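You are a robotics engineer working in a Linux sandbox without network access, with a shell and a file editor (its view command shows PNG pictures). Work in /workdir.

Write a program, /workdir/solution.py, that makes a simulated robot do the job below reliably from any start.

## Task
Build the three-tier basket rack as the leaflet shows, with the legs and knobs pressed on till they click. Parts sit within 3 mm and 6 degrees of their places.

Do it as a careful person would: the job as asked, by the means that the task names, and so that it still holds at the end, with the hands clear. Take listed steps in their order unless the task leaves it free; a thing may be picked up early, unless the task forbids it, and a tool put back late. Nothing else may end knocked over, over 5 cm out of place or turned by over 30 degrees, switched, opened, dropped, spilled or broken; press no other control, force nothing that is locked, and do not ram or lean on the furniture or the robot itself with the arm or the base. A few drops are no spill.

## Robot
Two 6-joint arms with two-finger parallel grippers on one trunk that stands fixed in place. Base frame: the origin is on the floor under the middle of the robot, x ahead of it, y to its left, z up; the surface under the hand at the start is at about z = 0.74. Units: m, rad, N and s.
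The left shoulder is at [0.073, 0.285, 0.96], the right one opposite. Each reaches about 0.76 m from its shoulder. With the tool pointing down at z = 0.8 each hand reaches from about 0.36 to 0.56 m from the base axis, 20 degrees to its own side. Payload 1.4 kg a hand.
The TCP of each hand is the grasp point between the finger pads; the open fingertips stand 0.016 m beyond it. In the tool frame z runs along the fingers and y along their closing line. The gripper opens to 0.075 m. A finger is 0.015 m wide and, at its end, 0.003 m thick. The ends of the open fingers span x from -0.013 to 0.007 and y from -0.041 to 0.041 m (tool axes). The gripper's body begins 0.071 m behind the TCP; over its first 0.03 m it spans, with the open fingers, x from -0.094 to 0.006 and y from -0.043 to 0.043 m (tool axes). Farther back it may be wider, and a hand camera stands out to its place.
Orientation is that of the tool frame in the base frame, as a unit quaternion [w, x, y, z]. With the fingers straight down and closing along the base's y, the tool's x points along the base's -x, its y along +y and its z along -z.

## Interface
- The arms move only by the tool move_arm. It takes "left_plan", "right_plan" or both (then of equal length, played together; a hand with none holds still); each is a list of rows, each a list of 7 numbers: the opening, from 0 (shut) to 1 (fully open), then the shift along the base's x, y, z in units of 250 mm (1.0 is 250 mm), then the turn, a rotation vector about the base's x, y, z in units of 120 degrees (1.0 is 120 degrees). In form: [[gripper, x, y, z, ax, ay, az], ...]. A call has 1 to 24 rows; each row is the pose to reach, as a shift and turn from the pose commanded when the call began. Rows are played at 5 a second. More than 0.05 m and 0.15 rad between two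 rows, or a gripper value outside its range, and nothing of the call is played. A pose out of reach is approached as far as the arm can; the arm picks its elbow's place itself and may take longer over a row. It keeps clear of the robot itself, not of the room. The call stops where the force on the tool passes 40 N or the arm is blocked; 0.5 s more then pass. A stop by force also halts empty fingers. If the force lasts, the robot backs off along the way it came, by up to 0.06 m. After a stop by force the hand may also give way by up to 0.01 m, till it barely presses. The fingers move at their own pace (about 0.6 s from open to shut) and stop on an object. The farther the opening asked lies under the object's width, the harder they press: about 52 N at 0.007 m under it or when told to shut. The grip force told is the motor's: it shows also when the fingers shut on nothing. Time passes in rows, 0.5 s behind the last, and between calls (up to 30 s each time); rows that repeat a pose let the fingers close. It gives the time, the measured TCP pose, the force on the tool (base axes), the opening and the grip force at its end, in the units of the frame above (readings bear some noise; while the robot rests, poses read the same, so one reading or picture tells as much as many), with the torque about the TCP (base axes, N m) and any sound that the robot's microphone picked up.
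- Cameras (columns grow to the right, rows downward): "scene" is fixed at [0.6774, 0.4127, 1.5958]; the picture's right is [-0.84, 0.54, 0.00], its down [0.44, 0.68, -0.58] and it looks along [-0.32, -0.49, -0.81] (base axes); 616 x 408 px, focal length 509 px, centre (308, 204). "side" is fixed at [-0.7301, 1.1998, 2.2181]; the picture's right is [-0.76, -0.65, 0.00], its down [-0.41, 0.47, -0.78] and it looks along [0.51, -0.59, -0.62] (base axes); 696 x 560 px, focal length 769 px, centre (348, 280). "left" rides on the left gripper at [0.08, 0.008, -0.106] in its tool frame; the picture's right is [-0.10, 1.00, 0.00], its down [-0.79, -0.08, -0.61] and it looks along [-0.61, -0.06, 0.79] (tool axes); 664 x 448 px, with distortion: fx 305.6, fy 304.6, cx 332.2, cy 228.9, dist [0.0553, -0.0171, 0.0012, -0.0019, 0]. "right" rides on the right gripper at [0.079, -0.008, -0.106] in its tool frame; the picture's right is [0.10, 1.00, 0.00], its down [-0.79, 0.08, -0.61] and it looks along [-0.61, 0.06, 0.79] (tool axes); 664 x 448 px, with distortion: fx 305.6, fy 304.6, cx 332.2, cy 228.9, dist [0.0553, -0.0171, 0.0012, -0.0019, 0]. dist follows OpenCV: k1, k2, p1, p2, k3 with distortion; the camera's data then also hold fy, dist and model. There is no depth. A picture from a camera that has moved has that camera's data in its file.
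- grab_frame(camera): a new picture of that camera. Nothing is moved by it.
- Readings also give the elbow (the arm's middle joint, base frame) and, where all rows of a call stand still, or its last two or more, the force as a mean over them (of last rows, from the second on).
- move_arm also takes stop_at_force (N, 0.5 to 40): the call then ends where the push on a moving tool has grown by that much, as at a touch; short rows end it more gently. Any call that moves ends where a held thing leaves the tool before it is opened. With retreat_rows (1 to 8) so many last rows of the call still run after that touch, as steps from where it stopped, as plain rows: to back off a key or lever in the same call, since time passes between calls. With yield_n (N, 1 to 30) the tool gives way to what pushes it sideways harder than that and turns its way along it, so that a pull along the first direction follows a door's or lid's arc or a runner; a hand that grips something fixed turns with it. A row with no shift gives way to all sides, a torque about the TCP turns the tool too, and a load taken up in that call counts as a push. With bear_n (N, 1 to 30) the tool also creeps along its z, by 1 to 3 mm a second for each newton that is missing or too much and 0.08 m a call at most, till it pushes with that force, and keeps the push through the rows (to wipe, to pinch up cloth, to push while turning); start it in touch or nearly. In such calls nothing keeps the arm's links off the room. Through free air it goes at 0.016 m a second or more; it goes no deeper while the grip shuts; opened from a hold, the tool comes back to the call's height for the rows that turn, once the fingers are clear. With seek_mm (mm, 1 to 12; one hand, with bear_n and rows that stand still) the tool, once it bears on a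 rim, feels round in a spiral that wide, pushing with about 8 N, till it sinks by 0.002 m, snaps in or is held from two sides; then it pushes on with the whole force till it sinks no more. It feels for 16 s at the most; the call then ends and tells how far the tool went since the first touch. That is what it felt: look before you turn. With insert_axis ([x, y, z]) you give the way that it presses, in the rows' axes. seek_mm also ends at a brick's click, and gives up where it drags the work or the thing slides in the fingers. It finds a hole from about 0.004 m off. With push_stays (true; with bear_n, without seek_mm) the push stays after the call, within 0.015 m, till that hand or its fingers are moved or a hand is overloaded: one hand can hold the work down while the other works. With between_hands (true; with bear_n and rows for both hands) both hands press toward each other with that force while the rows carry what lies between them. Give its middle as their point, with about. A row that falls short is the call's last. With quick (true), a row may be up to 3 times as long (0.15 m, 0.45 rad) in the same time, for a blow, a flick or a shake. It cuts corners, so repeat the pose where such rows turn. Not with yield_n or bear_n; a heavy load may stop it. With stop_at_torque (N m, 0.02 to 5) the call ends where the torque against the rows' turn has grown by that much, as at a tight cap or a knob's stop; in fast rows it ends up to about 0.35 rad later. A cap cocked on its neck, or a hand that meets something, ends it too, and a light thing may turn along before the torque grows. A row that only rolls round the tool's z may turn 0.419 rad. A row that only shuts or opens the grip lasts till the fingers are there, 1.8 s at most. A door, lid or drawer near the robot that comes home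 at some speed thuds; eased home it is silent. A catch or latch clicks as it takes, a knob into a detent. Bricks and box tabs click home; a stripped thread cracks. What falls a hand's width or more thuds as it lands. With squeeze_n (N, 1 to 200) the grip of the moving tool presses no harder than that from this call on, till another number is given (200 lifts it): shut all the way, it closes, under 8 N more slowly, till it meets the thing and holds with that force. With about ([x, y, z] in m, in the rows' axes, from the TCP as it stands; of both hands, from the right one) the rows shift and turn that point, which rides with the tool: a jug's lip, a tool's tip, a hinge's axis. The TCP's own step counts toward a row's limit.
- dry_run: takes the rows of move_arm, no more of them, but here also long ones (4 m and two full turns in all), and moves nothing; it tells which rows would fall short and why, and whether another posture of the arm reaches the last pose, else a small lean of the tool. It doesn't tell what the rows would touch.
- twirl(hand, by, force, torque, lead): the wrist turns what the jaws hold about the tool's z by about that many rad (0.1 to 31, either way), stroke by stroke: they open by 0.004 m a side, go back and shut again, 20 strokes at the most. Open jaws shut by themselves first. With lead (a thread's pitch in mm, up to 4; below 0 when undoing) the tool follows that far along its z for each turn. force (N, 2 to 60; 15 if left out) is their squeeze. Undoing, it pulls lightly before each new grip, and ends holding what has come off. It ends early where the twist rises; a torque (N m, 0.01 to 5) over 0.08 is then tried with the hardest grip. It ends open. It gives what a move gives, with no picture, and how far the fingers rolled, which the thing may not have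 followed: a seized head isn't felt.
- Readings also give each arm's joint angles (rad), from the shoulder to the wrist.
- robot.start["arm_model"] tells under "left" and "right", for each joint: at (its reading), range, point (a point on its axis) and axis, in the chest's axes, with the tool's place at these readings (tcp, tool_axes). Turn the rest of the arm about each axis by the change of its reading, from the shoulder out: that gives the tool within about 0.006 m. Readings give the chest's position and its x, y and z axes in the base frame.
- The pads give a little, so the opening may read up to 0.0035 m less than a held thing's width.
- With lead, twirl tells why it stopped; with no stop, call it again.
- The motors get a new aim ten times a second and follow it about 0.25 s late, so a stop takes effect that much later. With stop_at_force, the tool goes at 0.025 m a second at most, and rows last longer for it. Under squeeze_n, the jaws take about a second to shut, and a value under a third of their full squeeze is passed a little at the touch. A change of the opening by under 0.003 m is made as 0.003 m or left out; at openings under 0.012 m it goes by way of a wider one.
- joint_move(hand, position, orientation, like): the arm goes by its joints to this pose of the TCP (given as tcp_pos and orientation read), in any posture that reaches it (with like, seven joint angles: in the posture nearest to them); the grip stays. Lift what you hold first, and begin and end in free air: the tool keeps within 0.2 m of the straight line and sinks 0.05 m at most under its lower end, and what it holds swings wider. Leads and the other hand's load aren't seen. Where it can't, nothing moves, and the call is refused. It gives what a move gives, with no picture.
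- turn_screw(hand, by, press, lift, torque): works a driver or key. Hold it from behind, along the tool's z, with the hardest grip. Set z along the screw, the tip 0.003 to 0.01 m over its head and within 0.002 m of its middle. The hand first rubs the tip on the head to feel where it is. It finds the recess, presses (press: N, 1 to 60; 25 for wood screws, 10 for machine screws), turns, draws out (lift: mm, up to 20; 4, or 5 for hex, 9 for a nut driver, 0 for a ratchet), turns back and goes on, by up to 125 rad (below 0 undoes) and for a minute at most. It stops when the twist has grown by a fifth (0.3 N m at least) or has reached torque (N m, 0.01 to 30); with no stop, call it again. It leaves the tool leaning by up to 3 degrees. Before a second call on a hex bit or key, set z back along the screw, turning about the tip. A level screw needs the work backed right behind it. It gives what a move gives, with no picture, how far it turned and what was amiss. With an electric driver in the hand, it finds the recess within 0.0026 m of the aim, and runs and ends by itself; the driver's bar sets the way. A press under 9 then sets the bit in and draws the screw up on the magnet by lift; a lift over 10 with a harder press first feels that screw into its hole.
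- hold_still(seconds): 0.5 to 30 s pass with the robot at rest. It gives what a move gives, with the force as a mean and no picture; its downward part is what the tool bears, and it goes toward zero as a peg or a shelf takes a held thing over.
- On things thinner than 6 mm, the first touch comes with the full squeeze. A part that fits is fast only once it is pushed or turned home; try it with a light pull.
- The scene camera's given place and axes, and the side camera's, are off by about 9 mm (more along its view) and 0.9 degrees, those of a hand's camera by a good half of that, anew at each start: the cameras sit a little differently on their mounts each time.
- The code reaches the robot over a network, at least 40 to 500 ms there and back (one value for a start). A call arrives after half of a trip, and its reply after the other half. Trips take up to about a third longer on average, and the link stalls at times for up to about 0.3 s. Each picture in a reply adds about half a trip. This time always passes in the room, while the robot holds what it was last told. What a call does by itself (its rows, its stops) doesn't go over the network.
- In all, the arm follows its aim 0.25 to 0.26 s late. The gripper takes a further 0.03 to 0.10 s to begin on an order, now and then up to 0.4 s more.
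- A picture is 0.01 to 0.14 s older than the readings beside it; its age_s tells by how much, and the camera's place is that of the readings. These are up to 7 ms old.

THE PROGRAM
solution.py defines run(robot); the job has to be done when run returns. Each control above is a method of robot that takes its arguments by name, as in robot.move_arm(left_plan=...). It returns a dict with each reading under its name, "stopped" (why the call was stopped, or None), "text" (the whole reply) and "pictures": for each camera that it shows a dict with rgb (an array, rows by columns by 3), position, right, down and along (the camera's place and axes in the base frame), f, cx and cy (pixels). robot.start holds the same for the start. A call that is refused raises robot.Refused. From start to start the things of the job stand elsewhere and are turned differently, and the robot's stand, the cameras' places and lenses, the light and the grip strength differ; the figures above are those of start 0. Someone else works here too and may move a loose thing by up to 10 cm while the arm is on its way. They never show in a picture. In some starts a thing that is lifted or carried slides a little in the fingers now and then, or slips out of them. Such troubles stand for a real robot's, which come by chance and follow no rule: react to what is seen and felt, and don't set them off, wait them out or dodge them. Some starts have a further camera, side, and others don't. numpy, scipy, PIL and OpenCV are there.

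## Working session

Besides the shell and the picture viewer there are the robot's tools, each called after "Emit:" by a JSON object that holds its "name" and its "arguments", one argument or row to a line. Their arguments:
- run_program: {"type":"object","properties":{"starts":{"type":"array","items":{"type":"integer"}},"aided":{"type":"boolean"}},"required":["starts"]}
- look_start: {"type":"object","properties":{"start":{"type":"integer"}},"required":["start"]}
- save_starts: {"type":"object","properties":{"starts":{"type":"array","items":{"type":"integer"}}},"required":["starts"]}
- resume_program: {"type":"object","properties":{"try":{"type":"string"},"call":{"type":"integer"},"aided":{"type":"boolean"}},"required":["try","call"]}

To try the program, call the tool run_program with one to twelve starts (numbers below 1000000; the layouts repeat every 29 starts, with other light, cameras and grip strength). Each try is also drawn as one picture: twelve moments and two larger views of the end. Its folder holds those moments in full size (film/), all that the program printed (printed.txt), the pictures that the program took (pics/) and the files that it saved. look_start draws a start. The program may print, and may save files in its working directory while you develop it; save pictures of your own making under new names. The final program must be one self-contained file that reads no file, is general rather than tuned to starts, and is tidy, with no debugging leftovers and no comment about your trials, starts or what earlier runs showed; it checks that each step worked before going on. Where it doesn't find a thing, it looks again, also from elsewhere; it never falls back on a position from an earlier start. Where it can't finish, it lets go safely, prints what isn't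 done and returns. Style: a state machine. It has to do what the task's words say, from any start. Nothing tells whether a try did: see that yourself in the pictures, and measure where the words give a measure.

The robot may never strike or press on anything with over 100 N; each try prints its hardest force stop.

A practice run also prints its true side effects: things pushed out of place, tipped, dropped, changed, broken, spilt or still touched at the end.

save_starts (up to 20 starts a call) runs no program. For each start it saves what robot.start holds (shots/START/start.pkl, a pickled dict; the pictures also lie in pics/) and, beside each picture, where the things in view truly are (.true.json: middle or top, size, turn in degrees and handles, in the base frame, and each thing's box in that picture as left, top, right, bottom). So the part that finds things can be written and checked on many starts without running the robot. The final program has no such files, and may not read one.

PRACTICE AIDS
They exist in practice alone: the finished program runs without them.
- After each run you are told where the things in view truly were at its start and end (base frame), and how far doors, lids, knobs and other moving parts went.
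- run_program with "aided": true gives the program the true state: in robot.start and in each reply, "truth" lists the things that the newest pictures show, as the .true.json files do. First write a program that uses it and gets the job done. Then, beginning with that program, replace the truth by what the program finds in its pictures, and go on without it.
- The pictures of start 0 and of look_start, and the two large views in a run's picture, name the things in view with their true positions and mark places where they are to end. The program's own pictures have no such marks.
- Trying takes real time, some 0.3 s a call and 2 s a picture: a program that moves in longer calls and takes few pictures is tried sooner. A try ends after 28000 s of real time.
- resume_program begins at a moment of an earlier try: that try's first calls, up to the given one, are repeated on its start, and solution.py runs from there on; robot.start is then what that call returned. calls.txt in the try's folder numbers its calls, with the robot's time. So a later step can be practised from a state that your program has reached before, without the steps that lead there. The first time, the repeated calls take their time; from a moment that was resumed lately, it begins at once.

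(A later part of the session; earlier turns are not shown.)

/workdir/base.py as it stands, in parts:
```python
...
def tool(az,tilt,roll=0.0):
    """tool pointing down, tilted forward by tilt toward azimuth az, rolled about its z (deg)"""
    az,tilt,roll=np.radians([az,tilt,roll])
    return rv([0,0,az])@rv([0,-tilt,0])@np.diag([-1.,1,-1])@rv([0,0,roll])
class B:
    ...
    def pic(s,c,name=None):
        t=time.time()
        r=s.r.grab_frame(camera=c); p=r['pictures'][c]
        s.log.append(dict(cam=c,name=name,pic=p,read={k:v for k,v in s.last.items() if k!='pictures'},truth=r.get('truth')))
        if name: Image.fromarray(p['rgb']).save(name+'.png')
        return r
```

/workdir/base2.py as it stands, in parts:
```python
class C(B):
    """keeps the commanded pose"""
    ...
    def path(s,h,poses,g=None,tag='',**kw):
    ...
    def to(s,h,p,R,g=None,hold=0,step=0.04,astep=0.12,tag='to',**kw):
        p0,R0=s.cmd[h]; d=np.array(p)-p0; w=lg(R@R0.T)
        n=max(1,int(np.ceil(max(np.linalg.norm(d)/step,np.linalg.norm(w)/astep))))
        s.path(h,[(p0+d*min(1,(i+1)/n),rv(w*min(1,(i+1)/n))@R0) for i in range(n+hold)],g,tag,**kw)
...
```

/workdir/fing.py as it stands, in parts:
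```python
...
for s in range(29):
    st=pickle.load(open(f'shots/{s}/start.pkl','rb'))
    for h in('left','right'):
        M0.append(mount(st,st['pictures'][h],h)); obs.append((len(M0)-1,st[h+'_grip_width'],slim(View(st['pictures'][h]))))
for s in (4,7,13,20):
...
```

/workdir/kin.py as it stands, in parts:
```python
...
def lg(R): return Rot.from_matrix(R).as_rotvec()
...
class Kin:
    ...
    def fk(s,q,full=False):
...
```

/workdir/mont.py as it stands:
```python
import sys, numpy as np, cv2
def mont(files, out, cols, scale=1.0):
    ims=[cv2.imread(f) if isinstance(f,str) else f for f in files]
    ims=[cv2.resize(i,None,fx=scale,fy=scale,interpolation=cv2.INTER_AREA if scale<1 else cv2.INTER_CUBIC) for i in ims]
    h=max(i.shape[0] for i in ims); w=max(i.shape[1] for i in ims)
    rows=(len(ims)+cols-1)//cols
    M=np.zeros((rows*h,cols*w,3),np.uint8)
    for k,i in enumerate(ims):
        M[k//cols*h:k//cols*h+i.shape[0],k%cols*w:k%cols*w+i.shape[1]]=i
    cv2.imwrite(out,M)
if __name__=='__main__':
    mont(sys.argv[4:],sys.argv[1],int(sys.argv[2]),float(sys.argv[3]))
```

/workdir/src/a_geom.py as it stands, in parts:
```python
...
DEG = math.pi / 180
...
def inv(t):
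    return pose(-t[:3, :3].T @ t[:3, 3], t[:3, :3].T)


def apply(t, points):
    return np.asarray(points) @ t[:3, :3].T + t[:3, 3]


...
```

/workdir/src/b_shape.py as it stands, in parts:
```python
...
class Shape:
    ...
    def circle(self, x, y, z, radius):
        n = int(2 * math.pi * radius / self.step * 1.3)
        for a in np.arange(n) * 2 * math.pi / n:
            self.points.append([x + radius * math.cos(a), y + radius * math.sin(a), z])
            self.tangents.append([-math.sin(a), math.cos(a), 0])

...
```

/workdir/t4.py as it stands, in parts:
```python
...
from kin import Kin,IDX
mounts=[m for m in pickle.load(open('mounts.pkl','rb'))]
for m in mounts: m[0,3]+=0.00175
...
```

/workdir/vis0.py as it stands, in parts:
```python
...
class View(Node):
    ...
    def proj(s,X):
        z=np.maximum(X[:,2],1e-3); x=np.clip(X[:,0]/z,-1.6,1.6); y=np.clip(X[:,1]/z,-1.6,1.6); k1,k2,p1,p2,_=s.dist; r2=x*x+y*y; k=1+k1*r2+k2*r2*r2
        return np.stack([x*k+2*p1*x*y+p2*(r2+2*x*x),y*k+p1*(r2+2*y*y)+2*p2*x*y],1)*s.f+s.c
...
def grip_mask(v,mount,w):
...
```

View /workdir/tmp/a.png

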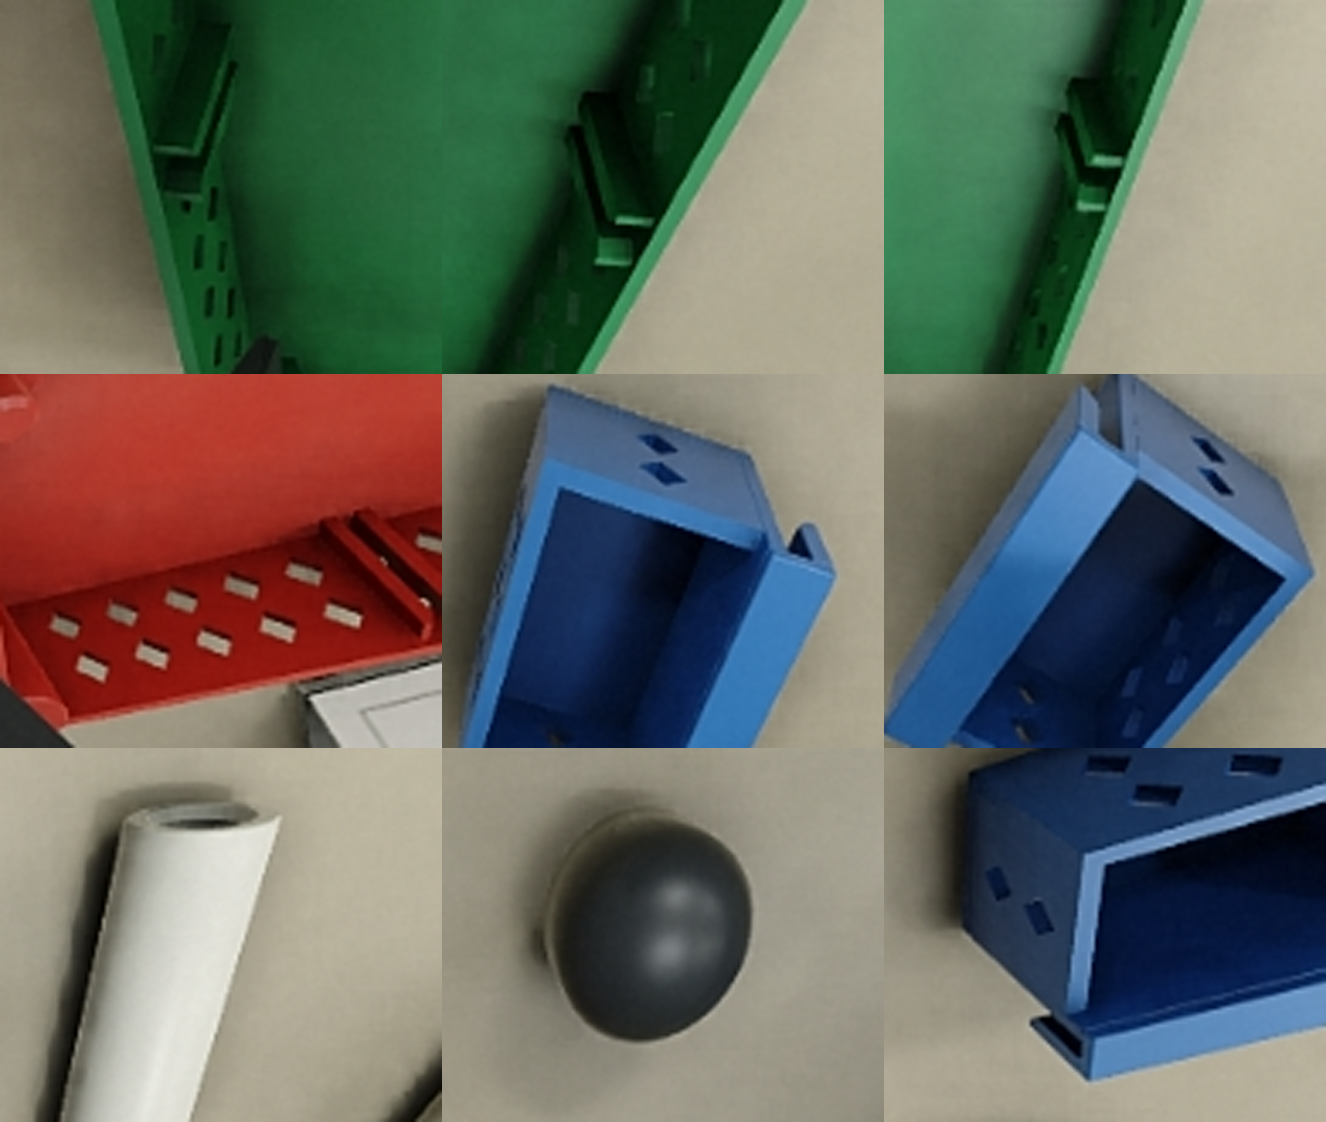

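View /workdir/tmp/b.png

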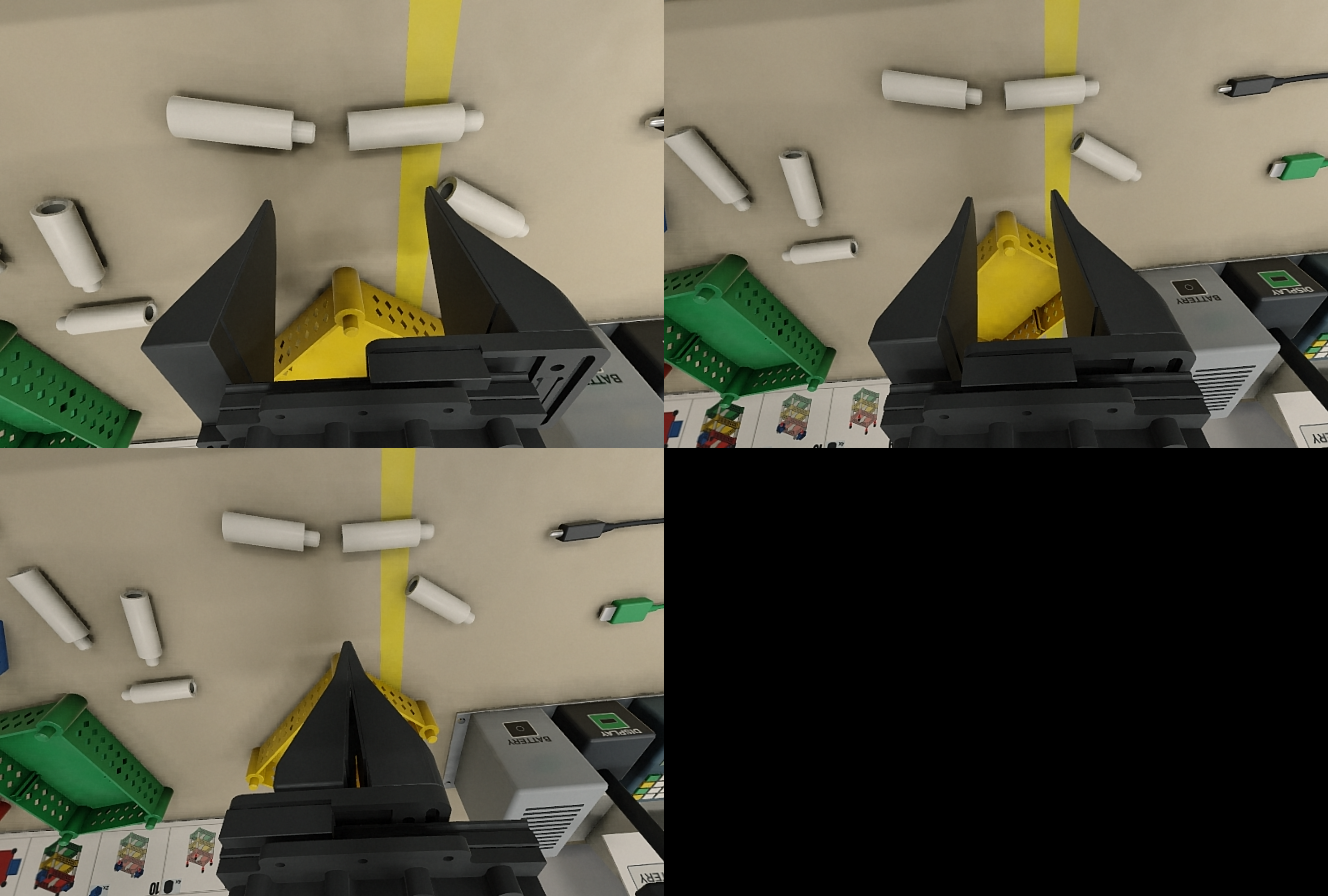

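```bash
cd /workdir; cat > e6.py <<'E'
def run(robot):
    with contextlib.redirect_stdout(open('log.txt','w')): b=C(robot); 
    try:
        with contextlib.redirect_stdout(open('log.txt','w')): run2(robot,b)
    finally: pickle.dump(dict(log=b.log,mv=b.mv,start=robot.start),open('log.pkl','wb'))
def qpath(b,h,q1,**kw):
    q0=b.qc[h]; k=b.k[h]; n=2
    while True:
        P=[k.fk(q0+(q1-q0)*i/n) for i in range(n+1)]
        if all(np.linalg.norm(a[0]-c[0])<0.045 and np.linalg.norm(lg(a[1]@c[1].T))<0.14 for a,c in zip(P,P[1:])): break
        n+=1
    b.path(h,P[1:],**kw)
def run2(robot,b):
    h='left'; rng=np.random.default_rng(0)
    b.to('right',[0.3,-0.35,1.0],tool(0,10))
    R=tool(-30,20); p=np.array([0.42,0.05,0.92]); b.to(h,p,R); k=b.k[h]; q0=b.qc[h].copy()
    for i in range(8):
        q=q0+rng.normal(size=6)*0.01
        b.path(h,[k.fk(q+a*np.array([.5,1.3,1,-1,1,1])) for a in (0,.03,-.027,.024,-.021,.018,-.015,.012,-.009,.006,-.003,0)],tag='dither')
    for roll in (0,80):
        b.to('left',[0.42,0.08,0.98],tool(-55,40),g=0.3); b.to('right',[0.42,-0.12,0.98],tool(55,40,roll),g=0.3)
        for y in (-0.04,-0.01,0.01,0.03,0.04,0.05):
            b.to('right',[0.42,y,0.98],tool(55,40,roll),tag='close'); print([l for l in b.last['text'].split('\n') if ':' not in l[:22]])
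        b.pic('scene','s%d'%roll); b.pic('left','l%d'%roll); b.pic('right','r%d'%roll)
        b.to('right',[0.42,-0.12,0.98],tool(55,40,roll))
    b.to('left',[0.3,0.3,1.0],tool(0,10))
    h='right'; b.to(h,[0.42,-0.3,0.95],tool(0,10),g=1)
    for n,(p,a) in enumerate([((0.44,-0.36,0.83),(0,20,0)),((0.41,-0.43,0.83),(-20,15,-10)),((0.40,-0.33,0.83),(0,0,-50)),((0.33,-0.44,0.83),(-20,0,50)),((0.46,-0.55,0.84),(-10,10,0)),((0.45,-0.52,0.85),(0,0,-45)),
       ((0.47,-0.25,0.83),(10,10,0)),((0.58,-0.37,0.82),(-10,25,0)),((0.58,-0.17,0.80),(7,25,0)),((0.55,-0.40,0.81),(-10,15,70)),((0.45,-0.15,0.82),(20,15,0)),((0.39,-0.07,0.82),(50,0,-30))]):
        b.to(h,b.cmd[h][0]*[1,1,0]+[0,0,0.87],b.cmd[h][1]); b.to(h,[*p[:2],0.87],tool(*a)); b.to(h,p,tool(*a)); b.pic(h,'c%d'%n)
E
(cat kin.py base.py base2.py; echo "import io,contextlib"; cat e6.py) > solution.py
```

```text
(no output)
```

Emit:
{"name": "run_program", "arguments": {
  "starts": [0],
  "aided": true
}}

```text
start 0: the program ran to its end; ended at 138 s after 84 calls; force stops 0; side effects: none; picture: runs/008_start0/film.png
truly, at the start (base frame, m): rack basket middle [0.55, -0.167, 0.767], turned 7.0 degrees; basket divider middle [0.323, -0.541, 0.771], turned -81.0 degrees; rack basket middle [0.544, 0.158, 0.767], turned 138.0 degrees; basket divider middle [0.359, -0.535, 0.771], turned -81.0 degrees; rack basket middle [0.544, -0.395, 0.767], turned -102.0 degrees; basket divider middle [0.394, -0.529, 0.771], turned -81.0 degrees; cutlery cup middle [0.329, -0.378, 0.762], turned -55.0 degrees; cutlery cup middle [0.369, -0.158, 0.762], turned 148.0 degrees; rack leg middle [0.445, -0.022, 0.75], turned -89.0 degrees; rack leg middle [0.261, -0.298, 0.75], turned -14.0 degrees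; rack leg middle [0.378, 0.271, 0.75], turned 55.0 degrees; rack leg middle [0.35, -0.067, 0.75], turned 8.0 degrees; rack leg middle [0.304, 0.129, 0.75], turned 77.0 degrees; rack leg middle [0.314, 0.219, 0.75], turned 88.0 degrees; rack leg middle [0.376, -0.005, 0.75], turned -12.0 degrees; rack leg middle [0.273, -0.105, 0.75], turned 82.0 degrees
truly, at the end (base frame, m): rack basket middle [0.55, -0.167, 0.767], turned 7.0 degrees; basket divider middle [0.323, -0.541, 0.771], turned -81.0 degrees; rack basket middle [0.544, 0.158, 0.767], turned 138.0 degrees; basket divider middle [0.359, -0.535, 0.771], turned -81.0 degrees; rack basket middle [0.544, -0.395, 0.767], turned -102.0 degrees; basket divider middle [0.394, -0.529, 0.771], turned -81.0 degrees; cutlery cup middle [0.329, -0.378, 0.762], turned -55.0 degrees; cutlery cup middle [0.369, -0.158, 0.762], turned 148.0 degrees; rack leg middle [0.445, -0.022, 0.75], turned -89.0 degrees; rack leg middle [0.261, -0.298, 0.75], turned -14.0 degrees; rack leg middle [0.378, 0.271, 0.75], turned 55.0 degrees; rack leg middle [0.35, -0.067, 0.75], turned 8.0 degrees; rack leg middle [0.304, 0.129, 0.75], turned 77.0 degrees; rack leg middle [0.314, 0.219, 0.75], turned 88.0 degrees; rack leg middle [0.376, -0.005, 0.75], turned -12.0 degrees; rack leg middle [0.273, -0.105, 0.75], turned 82.0 degrees
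```

```bash
cd /workdir; sed 's/qc \[[^]]*\] //' runs/008_start0/log.txt | grep -v " to t" | cut -c1-260 | head -40; cd runs/008_start0; python3 ../../mont.py ../../tmp/a.png 3 0.7 s0.png l0.png r0.png s80.png l80.png r80.png;  python3 ../../mont.py ../../tmp/b.png 3 0.7 c?.png c1?.png
```

```text
left dither t 6.9 q-qc mrad [ 2.   2.5  0.2  3.3 -1.9 -2.7] dp [-0.9 -0.1 -1.1] None [1.6, -1.1, 0.9]
left dither t 10.2 q-qc mrad [ 0.2  4.7 -0.3  3.   0.9  0.5] dp [-0.5  0.8 -2. ] None [3.9, -3.6, 0.6]
left dither t 13.5 q-qc mrad [-1.5  3.4 -6.9  9.7 -1.9 -0.9] dp [-0.2  0.8  0.1] None [1.9, -1.7, 1.6]
left dither t 16.8 q-qc mrad [ 2.1  4.8 -4.1  7.7  3.3  1.4] dp [-1.2  0.2 -1. ] None [1.1, -0.8, -0.2]
left dither t 20.1 q-qc mrad [ 1.2  6.3 -5.   4.6  1.3 -1.3] dp [-0.2  0.7 -2. ] None [1.4, -0.3, -0.2]
left dither t 23.4 q-qc mrad [ 2.3  3.3 -6.8  7.  -0.5  2.4] dp [-0.8 -0.7  0.2] None [-2.5, 1.9, -1.8]
left dither t 26.7 q-qc mrad [ 0.8  2.5 -1.2  1.4 -2.7 -0.2] dp [-0.7  0.  -1.3] None [1.3, -1.2, 0.4]
left dither t 30.1 q-qc mrad [-2.2  4.4 -4.1  7.5 -0.9 -2.7] dp [-0.3  1.3 -1.1] None [0.9, -0.9, 0.3]
right close t 36.4 q-qc mrad [ -2.4 -13.8  17.2   7.2  -9.6  -6.1] dp [-4.7 -2.9 -0.7] None [-4.8, -3.2, -1.5]
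["right joints allow a turn about the tool's z of: [2.443, -1.745]"]
right close t 37.4 q-qc mrad [-3.1 -9.7  7.4  6.9 -7.5 -2.4] dp [-2.4 -2.6  0.6] None [-4.2, -4.5, -1.7]
["right joints allow a turn about the tool's z of: [2.269, -1.745]"]
right close t 38.6 q-qc mrad [-24.2 -22.2  14.4   8.7   9.5  -2.4] dp [  4.2 -13.7   2.9] None [-5.1, -8.9, -3.6]
["right joints allow a turn about the tool's z of: [2.269, -1.745]"]
right close t 39.7 q-qc mrad [-40.9 -30.2  19.4  31.9  34.8   0.8] dp [  7.7 -26.3   2.8] None [-5.1, -12.9, -3.3]
["right joints allow a turn about the tool's z of: [2.269, -1.92]"]
right close t 40.9 q-qc mrad [-47.9 -34.1  24.4  39.1  45.4   0.7] dp [  9.3 -32.3   1.9] None [-4.4, -12.9, -1.8]
["right joints allow a turn about the tool's z of: [2.269, -1.92]"]
right close t 42.1 q-qc mrad [-53.3 -40.   28.5  54.8  57.4   2.1] dp [ 10.  -39.2   0.9] None [-6.9, -16.7, -2.2]
["right joints allow a turn about the tool's z of: [2.269, -1.92]"]
right close t 52.0 q-qc mrad [-3.1 -7.2  6.4 13.  -7.3 -9.4] dp [-4.  -2.4 -1. ] None [-5.5, -2.6, -1.5]
["right joints allow a turn about the tool's z of: [1.047, -3.142]"]
right close t 53.1 q-qc mrad [-3.4 -9.3  8.4 15.9 -7.6 -8.8] dp [-4.6 -3.4 -0.5] None [-4.6, -3.2, -2.1]
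["right joints allow a turn about the tool's z of: [0.873, -3.142]"]
right close t 54.3 q-qc mrad [ -6.1 -13.6  14.5  16.2 -10.6 -10.9] dp [-4.7 -4.7 -1. ] None [-5.7, -4.5, -1.9]
["right joints allow a turn about the tool's z of: [0.873, -3.142]"]
right close t 55.4 q-qc mrad [ -4.5 -10.4   6.8  13.3  -8.6  -8.5] dp [-3.  -3.6  0.8] None [-7.0, -3.9, -2.4]
["right joints allow a turn about the tool's z of: [0.873, -3.316]"]
right close t 56.5 q-qc mrad [ -7.9 -10.    3.3  10.2 -11.2 -11. ] dp [-1.5 -3.4  2. ] None [-2.2, -2.2, -0.9]
["right joints allow a turn about the tool's z of: [0.873, -3.316]"]
right close t 57.7 q-qc mrad [-13.7 -12.5   7.6  13.   -9.4 -13. ] dp [-0.7 -6.6  1.2] None [-5.9, -5.8, -2.9]
["right joints allow a turn about the tool's z of: [0.873, -3.316]"]
```

View /workdir/tmp/a.png

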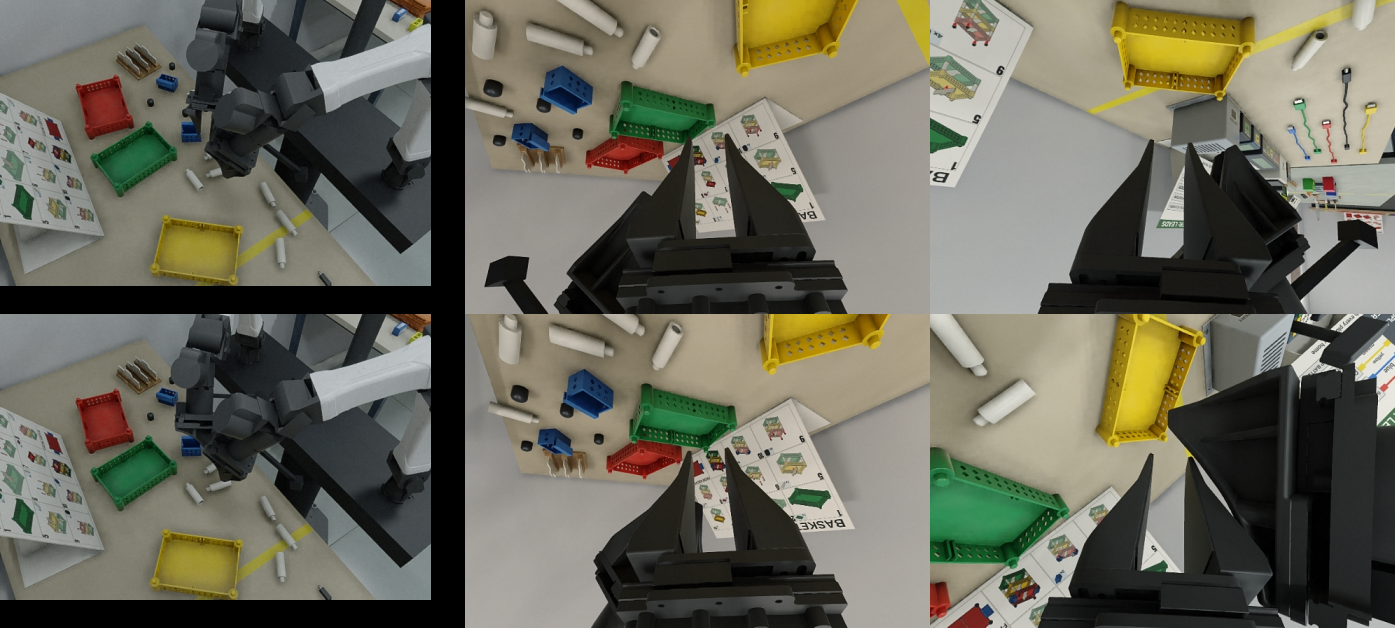

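View /workdir/tmp/b.png

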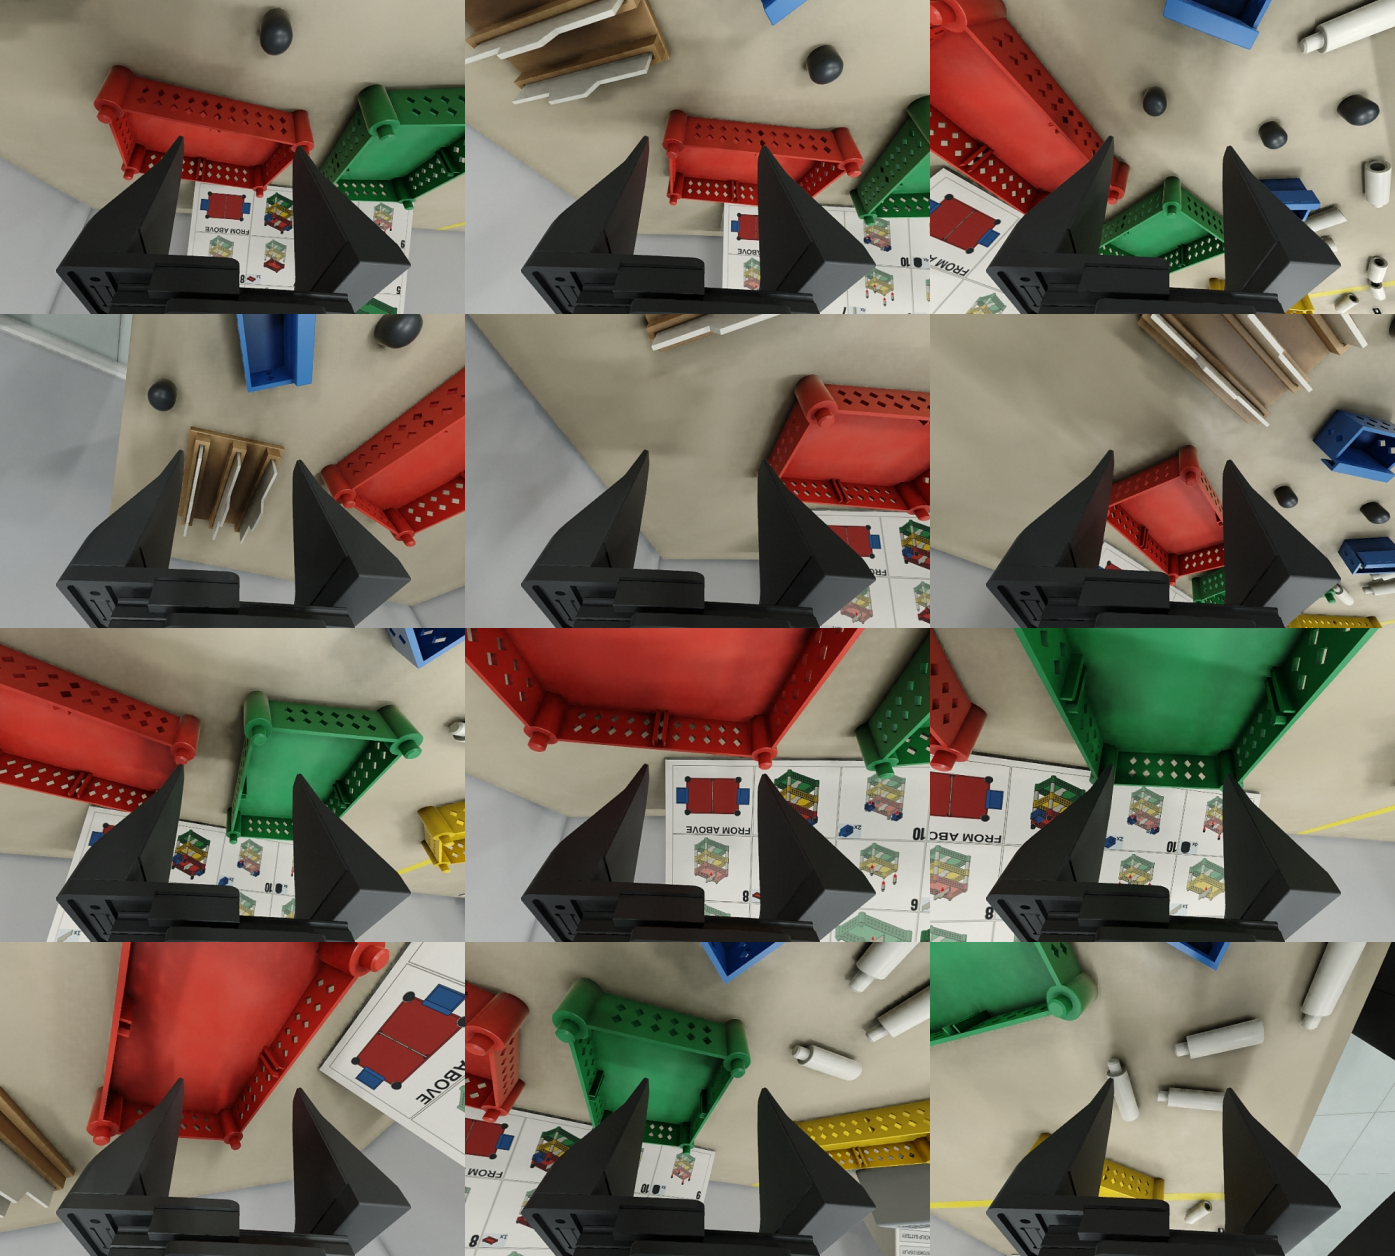

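```bash
cd /workdir; ls runs/006_start7/pics | head -30; python3 - <<'E'
import pickle,cv2
from mont import mont
D=pickle.load(open('runs/006_start7/log.pkl','rb'))
mont([e['pic']['rgb'][:,:,::-1] for e in D['log'] if e['cam']=='left'][:4],'tmp/a.png',2)
mont([cv2.imread(f'shots/{s}/pics/000_right.png') for s in range(0,24,2)]+[cv2.imread(f'shots/{s}/pics/000_left.png') for s in range(1,25,2)],'tmp/b.png',4,0.5)
E
```

```text
000_left.json
000_left.png
000_right.json
000_right.png
000_scene.json
000_scene.png
000_side.json
000_side.png
006_left.json
006_left.png
007_scene.json
007_scene.png
009_left.json
009_left.png
010_scene.json
010_scene.png
012_left.json
012_left.png
013_scene.json
013_scene.png
015_left.json
015_left.png
016_scene.json
016_scene.png
019_left.json
019_left.png
020_scene.json
020_scene.png
022_left.json
022_left.png
```

View /workdir/tmp/a.png

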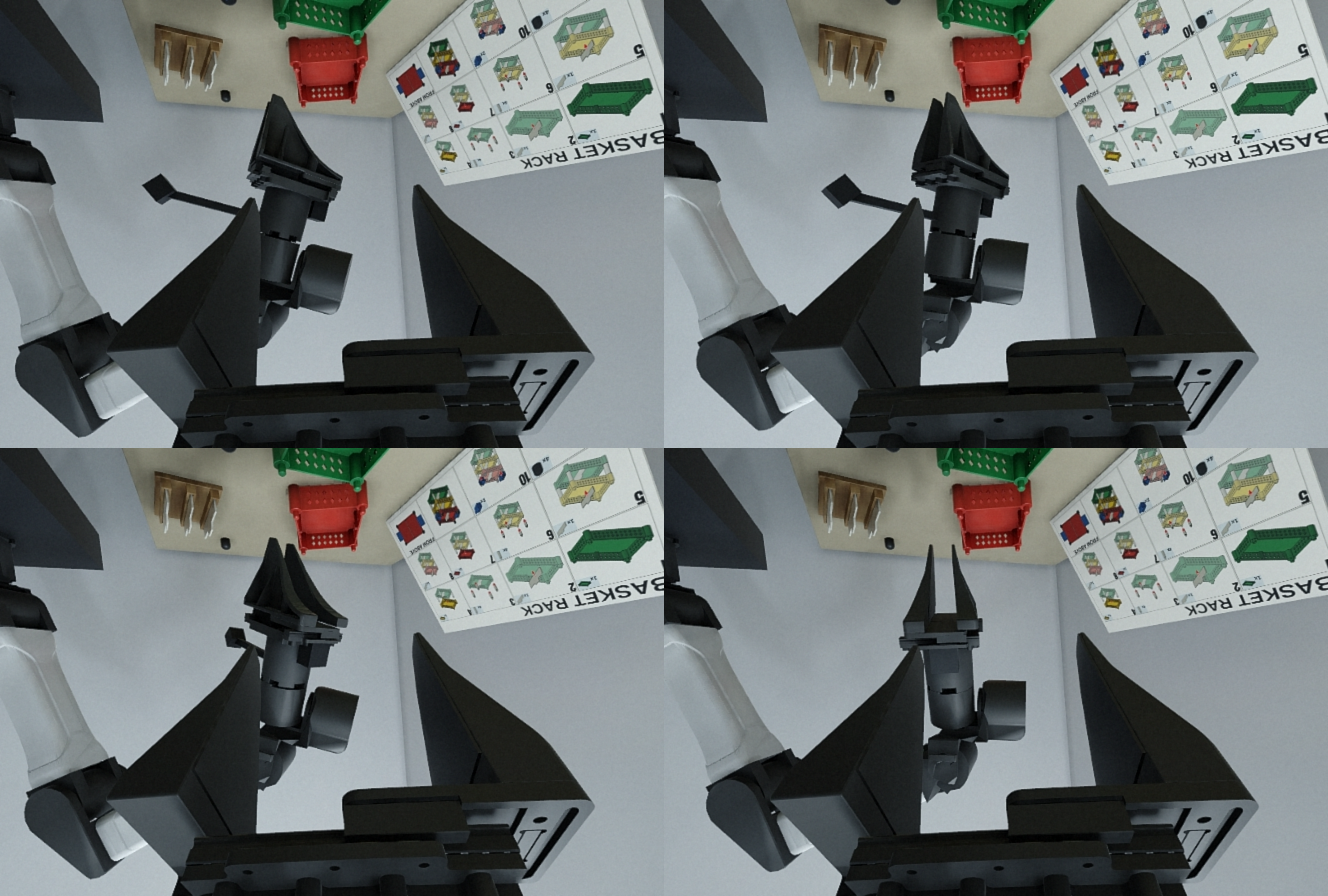

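View /workdir/tmp/b.png

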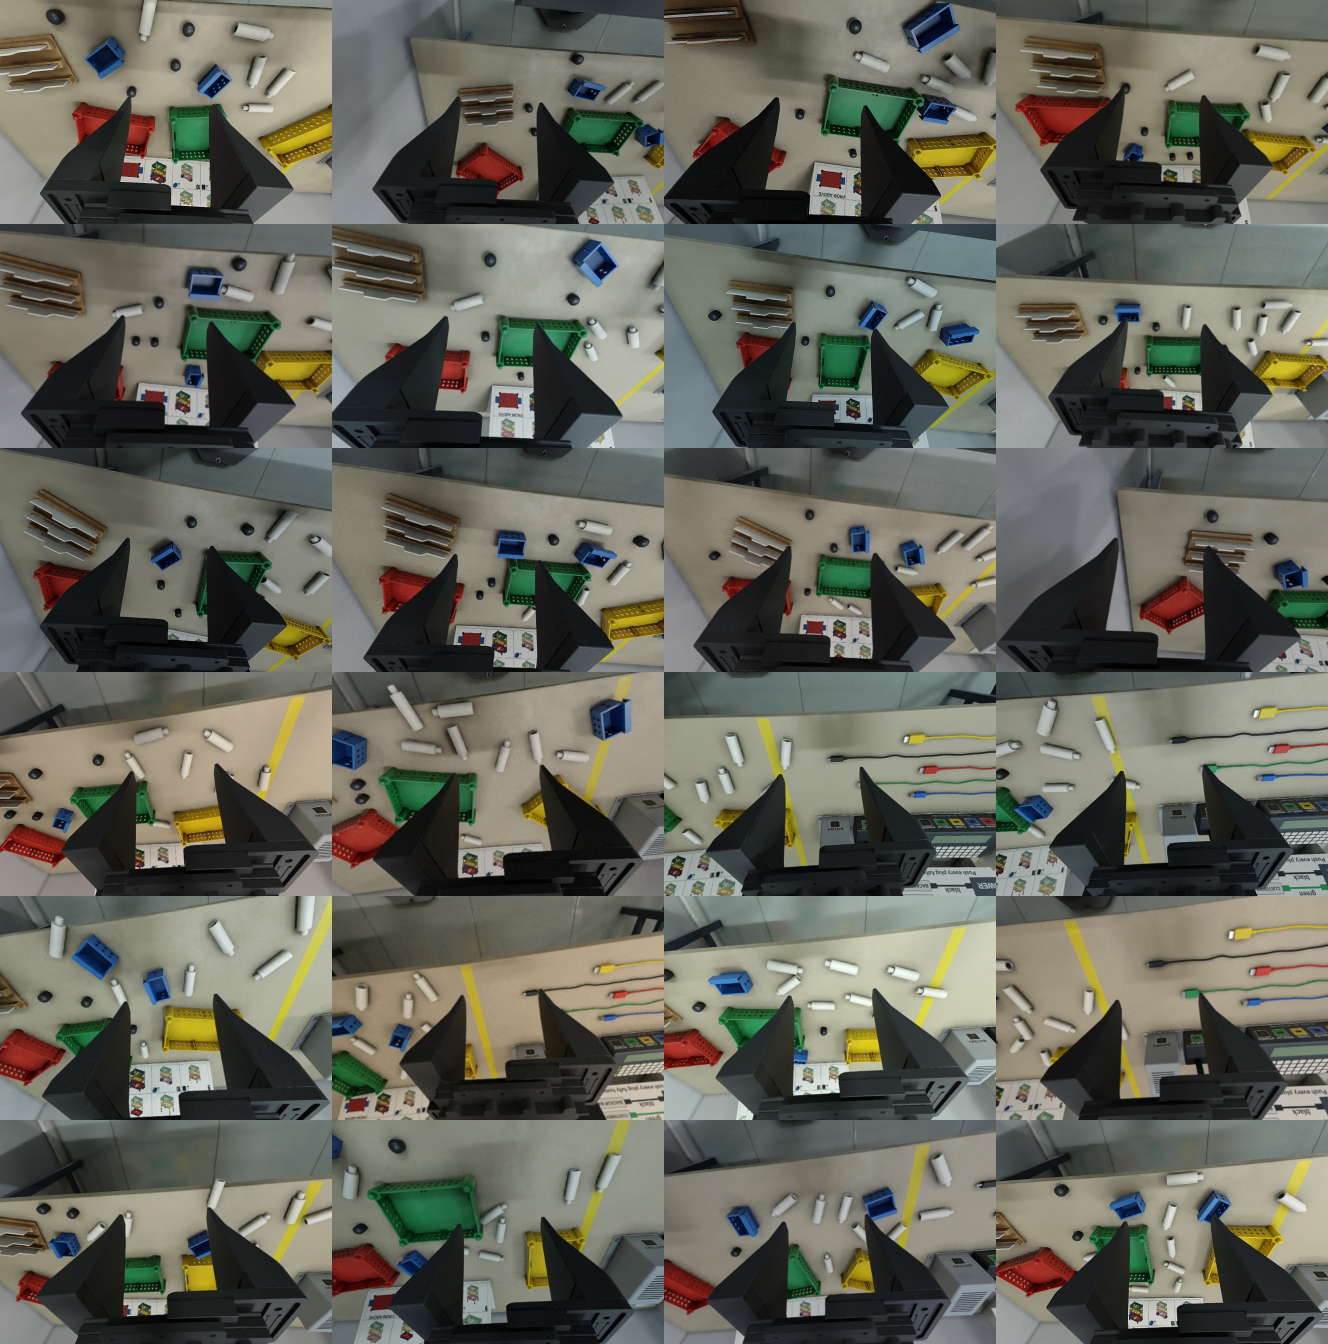

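```bash
cd /workdir; cat > t10.py <<'E'
from vis0 import *
from mont import mont
ims=[]
for s in range(29):
    st=pickle.load(open(f'shots/{s}/start.pkl','rb')); import json,glob
    T={}
    for f in glob.glob(f'shots/{s}/pics/*.true.json'):
        d=json.load(open(f)); d=d if isinstance(d,list) else d.get('things',d)
        for t in d: T[(t['name'],tuple(t.get('centre',t.get('middle',[0]))))]=t
    im=np.full((150,270,3),235,np.uint8); P=lambda x,y:(int((0.55-y)*220*16),int((0.85-x)*220*16))
    for (n,c),t in T.items():
        L,W={'rack basket':(.202,.142),'basket divider':(.121,.02),'cutlery cup':(.058,.043),'rack leg':(.072,.02)}.get(n,(.01,.01)); a=t['yaw']*DEG
        col={'rack basket':(0,150,0),'basket divider':(50,90,140),'cutlery cup':(200,80,0),'rack leg':(90,90,90)}.get(n,(0,0,255))
        cv2.fillConvexPoly(im,np.array([P(c[0]+i*L/2*np.cos(a)-j*W/2*np.sin(a),c[1]+i*L/2*np.sin(a)+j*W/2*np.cos(a)) for i,j in((1,1),(1,-1),(-1,-1),(-1,1))]),col,cv2.LINE_AA,4)
    for y in(-.3,.3): cv2.circle(im,P(.06,y),int(.55*220*16),(0,0,255),1,cv2.LINE_AA,4)
    cv2.putText(im,str(s),(2,12),0,.45,(0,0,0)); im[-1]=0; im[:,-1]=0; ims.append(im)
mont(ims,'tmp/a.png',5)
print(list(T.values())[0])
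L1=.264;L2=math.hypot(.245,.06);b=math.atan2(.06,.245)
for z in (.75,.8,.85,.9,.95,1.0,1.05,1.1):
    row=[]
    for r in np.arange(.25,.76,.05):
        ok=[]
        for t in np.arange(-40,91,1)*DEG:
            x=r-.02-.2403*np.sin(t)+.044*np.cos(t); h=z-.9602+.2403*np.cos(t)+.044*np.sin(t); d=math.hypot(x,h)
            if d>L1+L2-.004: continue
            q2=math.atan2(x,h)-math.acos((L1*L1+d*d-L2*L2)/(2*L1*d)); el=math.acos((L1*L1+L2*L2-d*d)/(2*L1*L2)); q3=np.pi-el+b
            q4=np.pi-t-q2-q3
            if abs(q4)<1.536-.06 and .1<q3<3.0 and -1.5<q2<2: ok.append(round(t/DEG))
        row.append('%3d..%-3d'%(ok[0],ok[-1]) if ok else '   --   ')
    print(z,' '.join(row))
E
python3 t10.py
```

```text
{'name': 'rack basket', 'centre': [0.51, -0.15, 0.767], 'size': [0.202, 0.142, 0.054], 'yaw': -90.0, 'tilt': 0, 'foot_top_z': [0.74, 0.794], 'box': [117, 226, 276, 313]}
0.75 -40..42  -39..56  -30..61  -20..66   -9..71    4..77   15..83   27..90   40..90   55..90     --   
0.8 -40..45  -35..58  -26..67  -17..71   -7..76    5..81   17..86   28..90   40..90   54..90   76..90 Traceback (most recent call last):
  File "/workdir/t10.py", line 27, in <module>
    q2=math.atan2(x,h)-math.acos((L1*L1+d*d-L2*L2)/(2*L1*d)); el=math.acos((L1*L1+L2*L2-d*d)/(2*L1*L2)); q3=np.pi-el+b
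                       ~~~~~~~~~^^^^^^^^^^^^^^^^^^^^^^^^^^^^
ValueError: math domain error
```

View /workdir/tmp/a.png

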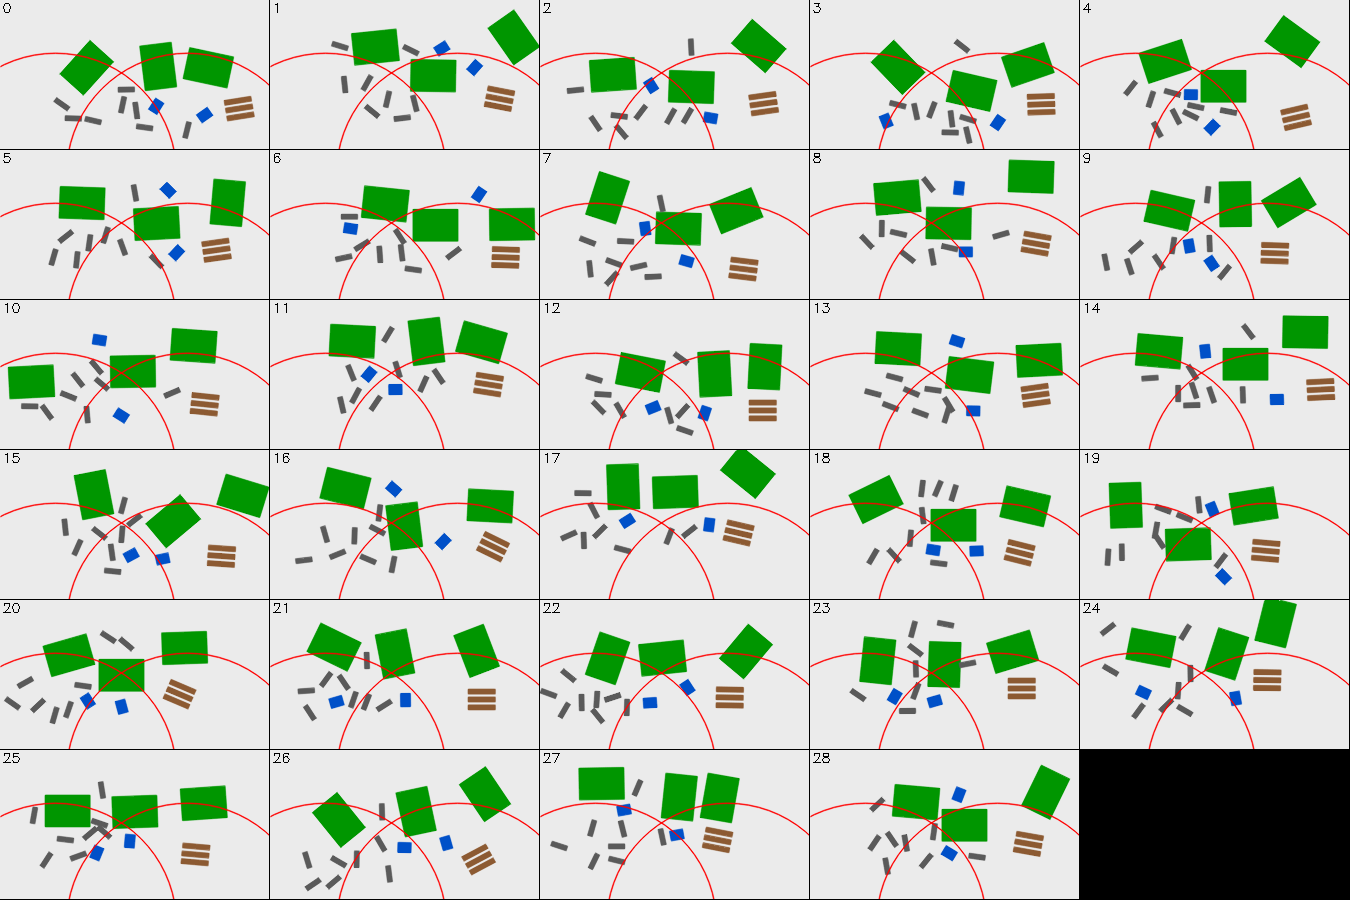

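```bash
cd /workdir; sed -i 's/if d>L1+L2-.004: continue/if d>L1+L2-.004 or d<.05: continue/' t10.py; python3 t10.py | tail -8; echo "r=  .25      .30      .35      .40      .45      .50      .55      .60      .65      .70      .75"
```

```text
0.75 -40..42  -39..56  -30..61  -20..66   -9..71    4..77   15..83   27..90   40..90   55..90     --   
0.8 -40..45  -35..58  -26..67  -17..71   -7..76    5..81   17..86   28..90   40..90   54..90   76..90 
0.85 -38..52  -29..61  -21..74  -13..77   -4..81    7..85   19..90   30..90   42..90   56..90   74..90 
0.9 -29..62  -21..68  -14..82   -7..84    1..87   11..90   23..90   34..90   45..90   58..90   75..90 
0.95 -17..74  -12..78   -6..88    0..90    7..90   16..90   27..90   38..90   49..90   61..90   78..90 
1.0  -4..86   -2..88    2..90    8..90   14..90   23..90   33..90   43..90   54..90   66..90   82..90 
1.05   8..90    9..90   12..90   16..90   22..90   30..90   40..90   49..90   60..90   71..90   88..90 
1.1  20..90   20..90   22..90   25..90   30..90   38..90   47..90   56..90   66..90   78..90     --   
r=  .25      .30      .35      .40      .45      .50      .55      .60      .65      .70      .75
```

```bash
cd /workdir; cat > t11.py <<'E'
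from vis0 import *
from mont import mont
mounts=pickle.load(open('mounts.pkl','rb')); ims=[]
for s in range(29):
    st=pickle.load(open(f'shots/{s}/start.pkl','rb'))
    for h in ('left','right','scene'):
        v=View(st['pictures'][h])
        if h!='scene': v.blind=grip_mask(v,mounts[2*s+(h=='right')],0.075)
        g=np.array([(x,y,.74) for x in np.arange(.26,.6,.005) for y in np.arange(-.5,.35,.005)]); X=apply(inv(v.T),g); u=v.proj(X).round().astype(int)
        ok=(X[:,2]>0)&(u[:,0]>=0)&(u[:,0]<v.w)&(u[:,1]>=0)&(u[:,1]<v.h); u=u[ok]; u=u[~v.blind[u[:,1],u[:,0]]]
        c=np.log(cv2.GaussianBlur(v.rgb,(0,0),1)[u[:,1],u[:,0]]+3); ch=c-c.mean(1,keepdims=True); m=np.median(ch,0)
        for k in (.1,.05,.03): sel=np.linalg.norm(ch-m,axis=1)<k; m=np.median(ch[sel],0)
        t=np.exp(np.median(c[sel],0))-3
        if s<10: print(s,h,t.round(),sel.mean().round(2),np.percentile(np.exp(c[sel].mean(1))/t.mean(),[2,20,80,98]).round(2))
        if h=='right' and s in (0,6,12,16,20,24):
            n=cv2.GaussianBlur(v.rgb,(0,0),1)/t; l=np.log(n+.03)
            ims+=[np.clip(n*[170,160,140],0,255).astype(np.uint8)[:260,:,::-1],np.repeat(np.clip(128+(l[...,2]-(l[...,0]+l[...,1])/2)*700,0,255).astype(np.uint8)[:260,:,None],3,2)]
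mont(ims,'tmp/a.png',2)
E
python3 t11.py
```

```text
0 left [158. 147. 124.] 0.61 [0.74 0.92 1.12 1.21]
0 right [165. 158. 138.] 0.48 [0.63 0.9  1.11 1.18]
0 scene [122. 121. 107.] 0.51 [0.66 0.92 1.11 1.16]
1 left [168. 154. 130.] 0.63 [0.65 0.92 1.09 1.15]
1 right [154. 157. 143.] 0.64 [0.58 0.9  1.07 1.11]
1 scene [122. 119. 102.] 0.57 [0.68 0.91 1.08 1.14]
2 left [135. 133. 119.] 0.57 [0.71 0.92 1.12 1.23]
2 right [129. 127. 113.] 0.54 [0.56 0.93 1.07 1.12]
2 scene [127. 130. 118.] 0.51 [0.74 0.92 1.12 1.18]
3 left [153. 145. 127.] 0.57 [0.61 0.89 1.08 1.12]
3 right [199. 196. 176.] 0.48 [0.63 0.9  1.11 1.14]
3 scene [152. 152. 134.] 0.48 [0.73 0.9  1.09 1.22]
4 left [155. 152. 137.] 0.53 [0.63 0.9  1.12 1.17]
4 right [131. 128. 114.] 0.49 [0.61 0.9  1.12 1.25]
4 scene [160. 153. 138.] 0.56 [0.62 0.87 1.14 1.23]
5 left [149. 151. 132.] 0.73 [0.74 0.96 1.06 1.11]
5 right [148. 146. 131.] 0.51 [0.59 0.92 1.08 1.12]
5 scene [145. 146. 128.] 0.45 [0.66 0.9  1.08 1.15]
6 left [148. 148. 127.] 0.6 [0.74 0.97 1.06 1.09]
6 right [146. 141. 121.] 0.51 [0.66 0.94 1.1  1.13]
6 scene [136. 131. 109.] 0.37 [0.66 0.92 1.09 1.14]
7 left [149. 150. 136.] 0.59 [0.64 0.95 1.06 1.08]
7 right [132. 133. 121.] 0.55 [0.74 0.9  1.14 1.2 ]
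7 scene [151. 150. 138.] 0.53 [0.72 0.91 1.12 1.19]
8 left [147. 144. 131.] 0.55 [0.63 0.91 1.15 1.23]
8 right [132. 127. 114.] 0.52 [0.57 0.84 1.11 1.21]
8 scene [135. 132. 118.] 0.44 [0.75 0.88 1.21 1.3 ]
9 left [148. 149. 130.] 0.6 [0.71 0.93 1.16 1.22]
9 right [118. 120. 106.] 0.52 [0.61 0.92 1.12 1.23]
9 scene [126. 123. 103.] 0.41 [0.44 0.88 1.14 1.24]
```

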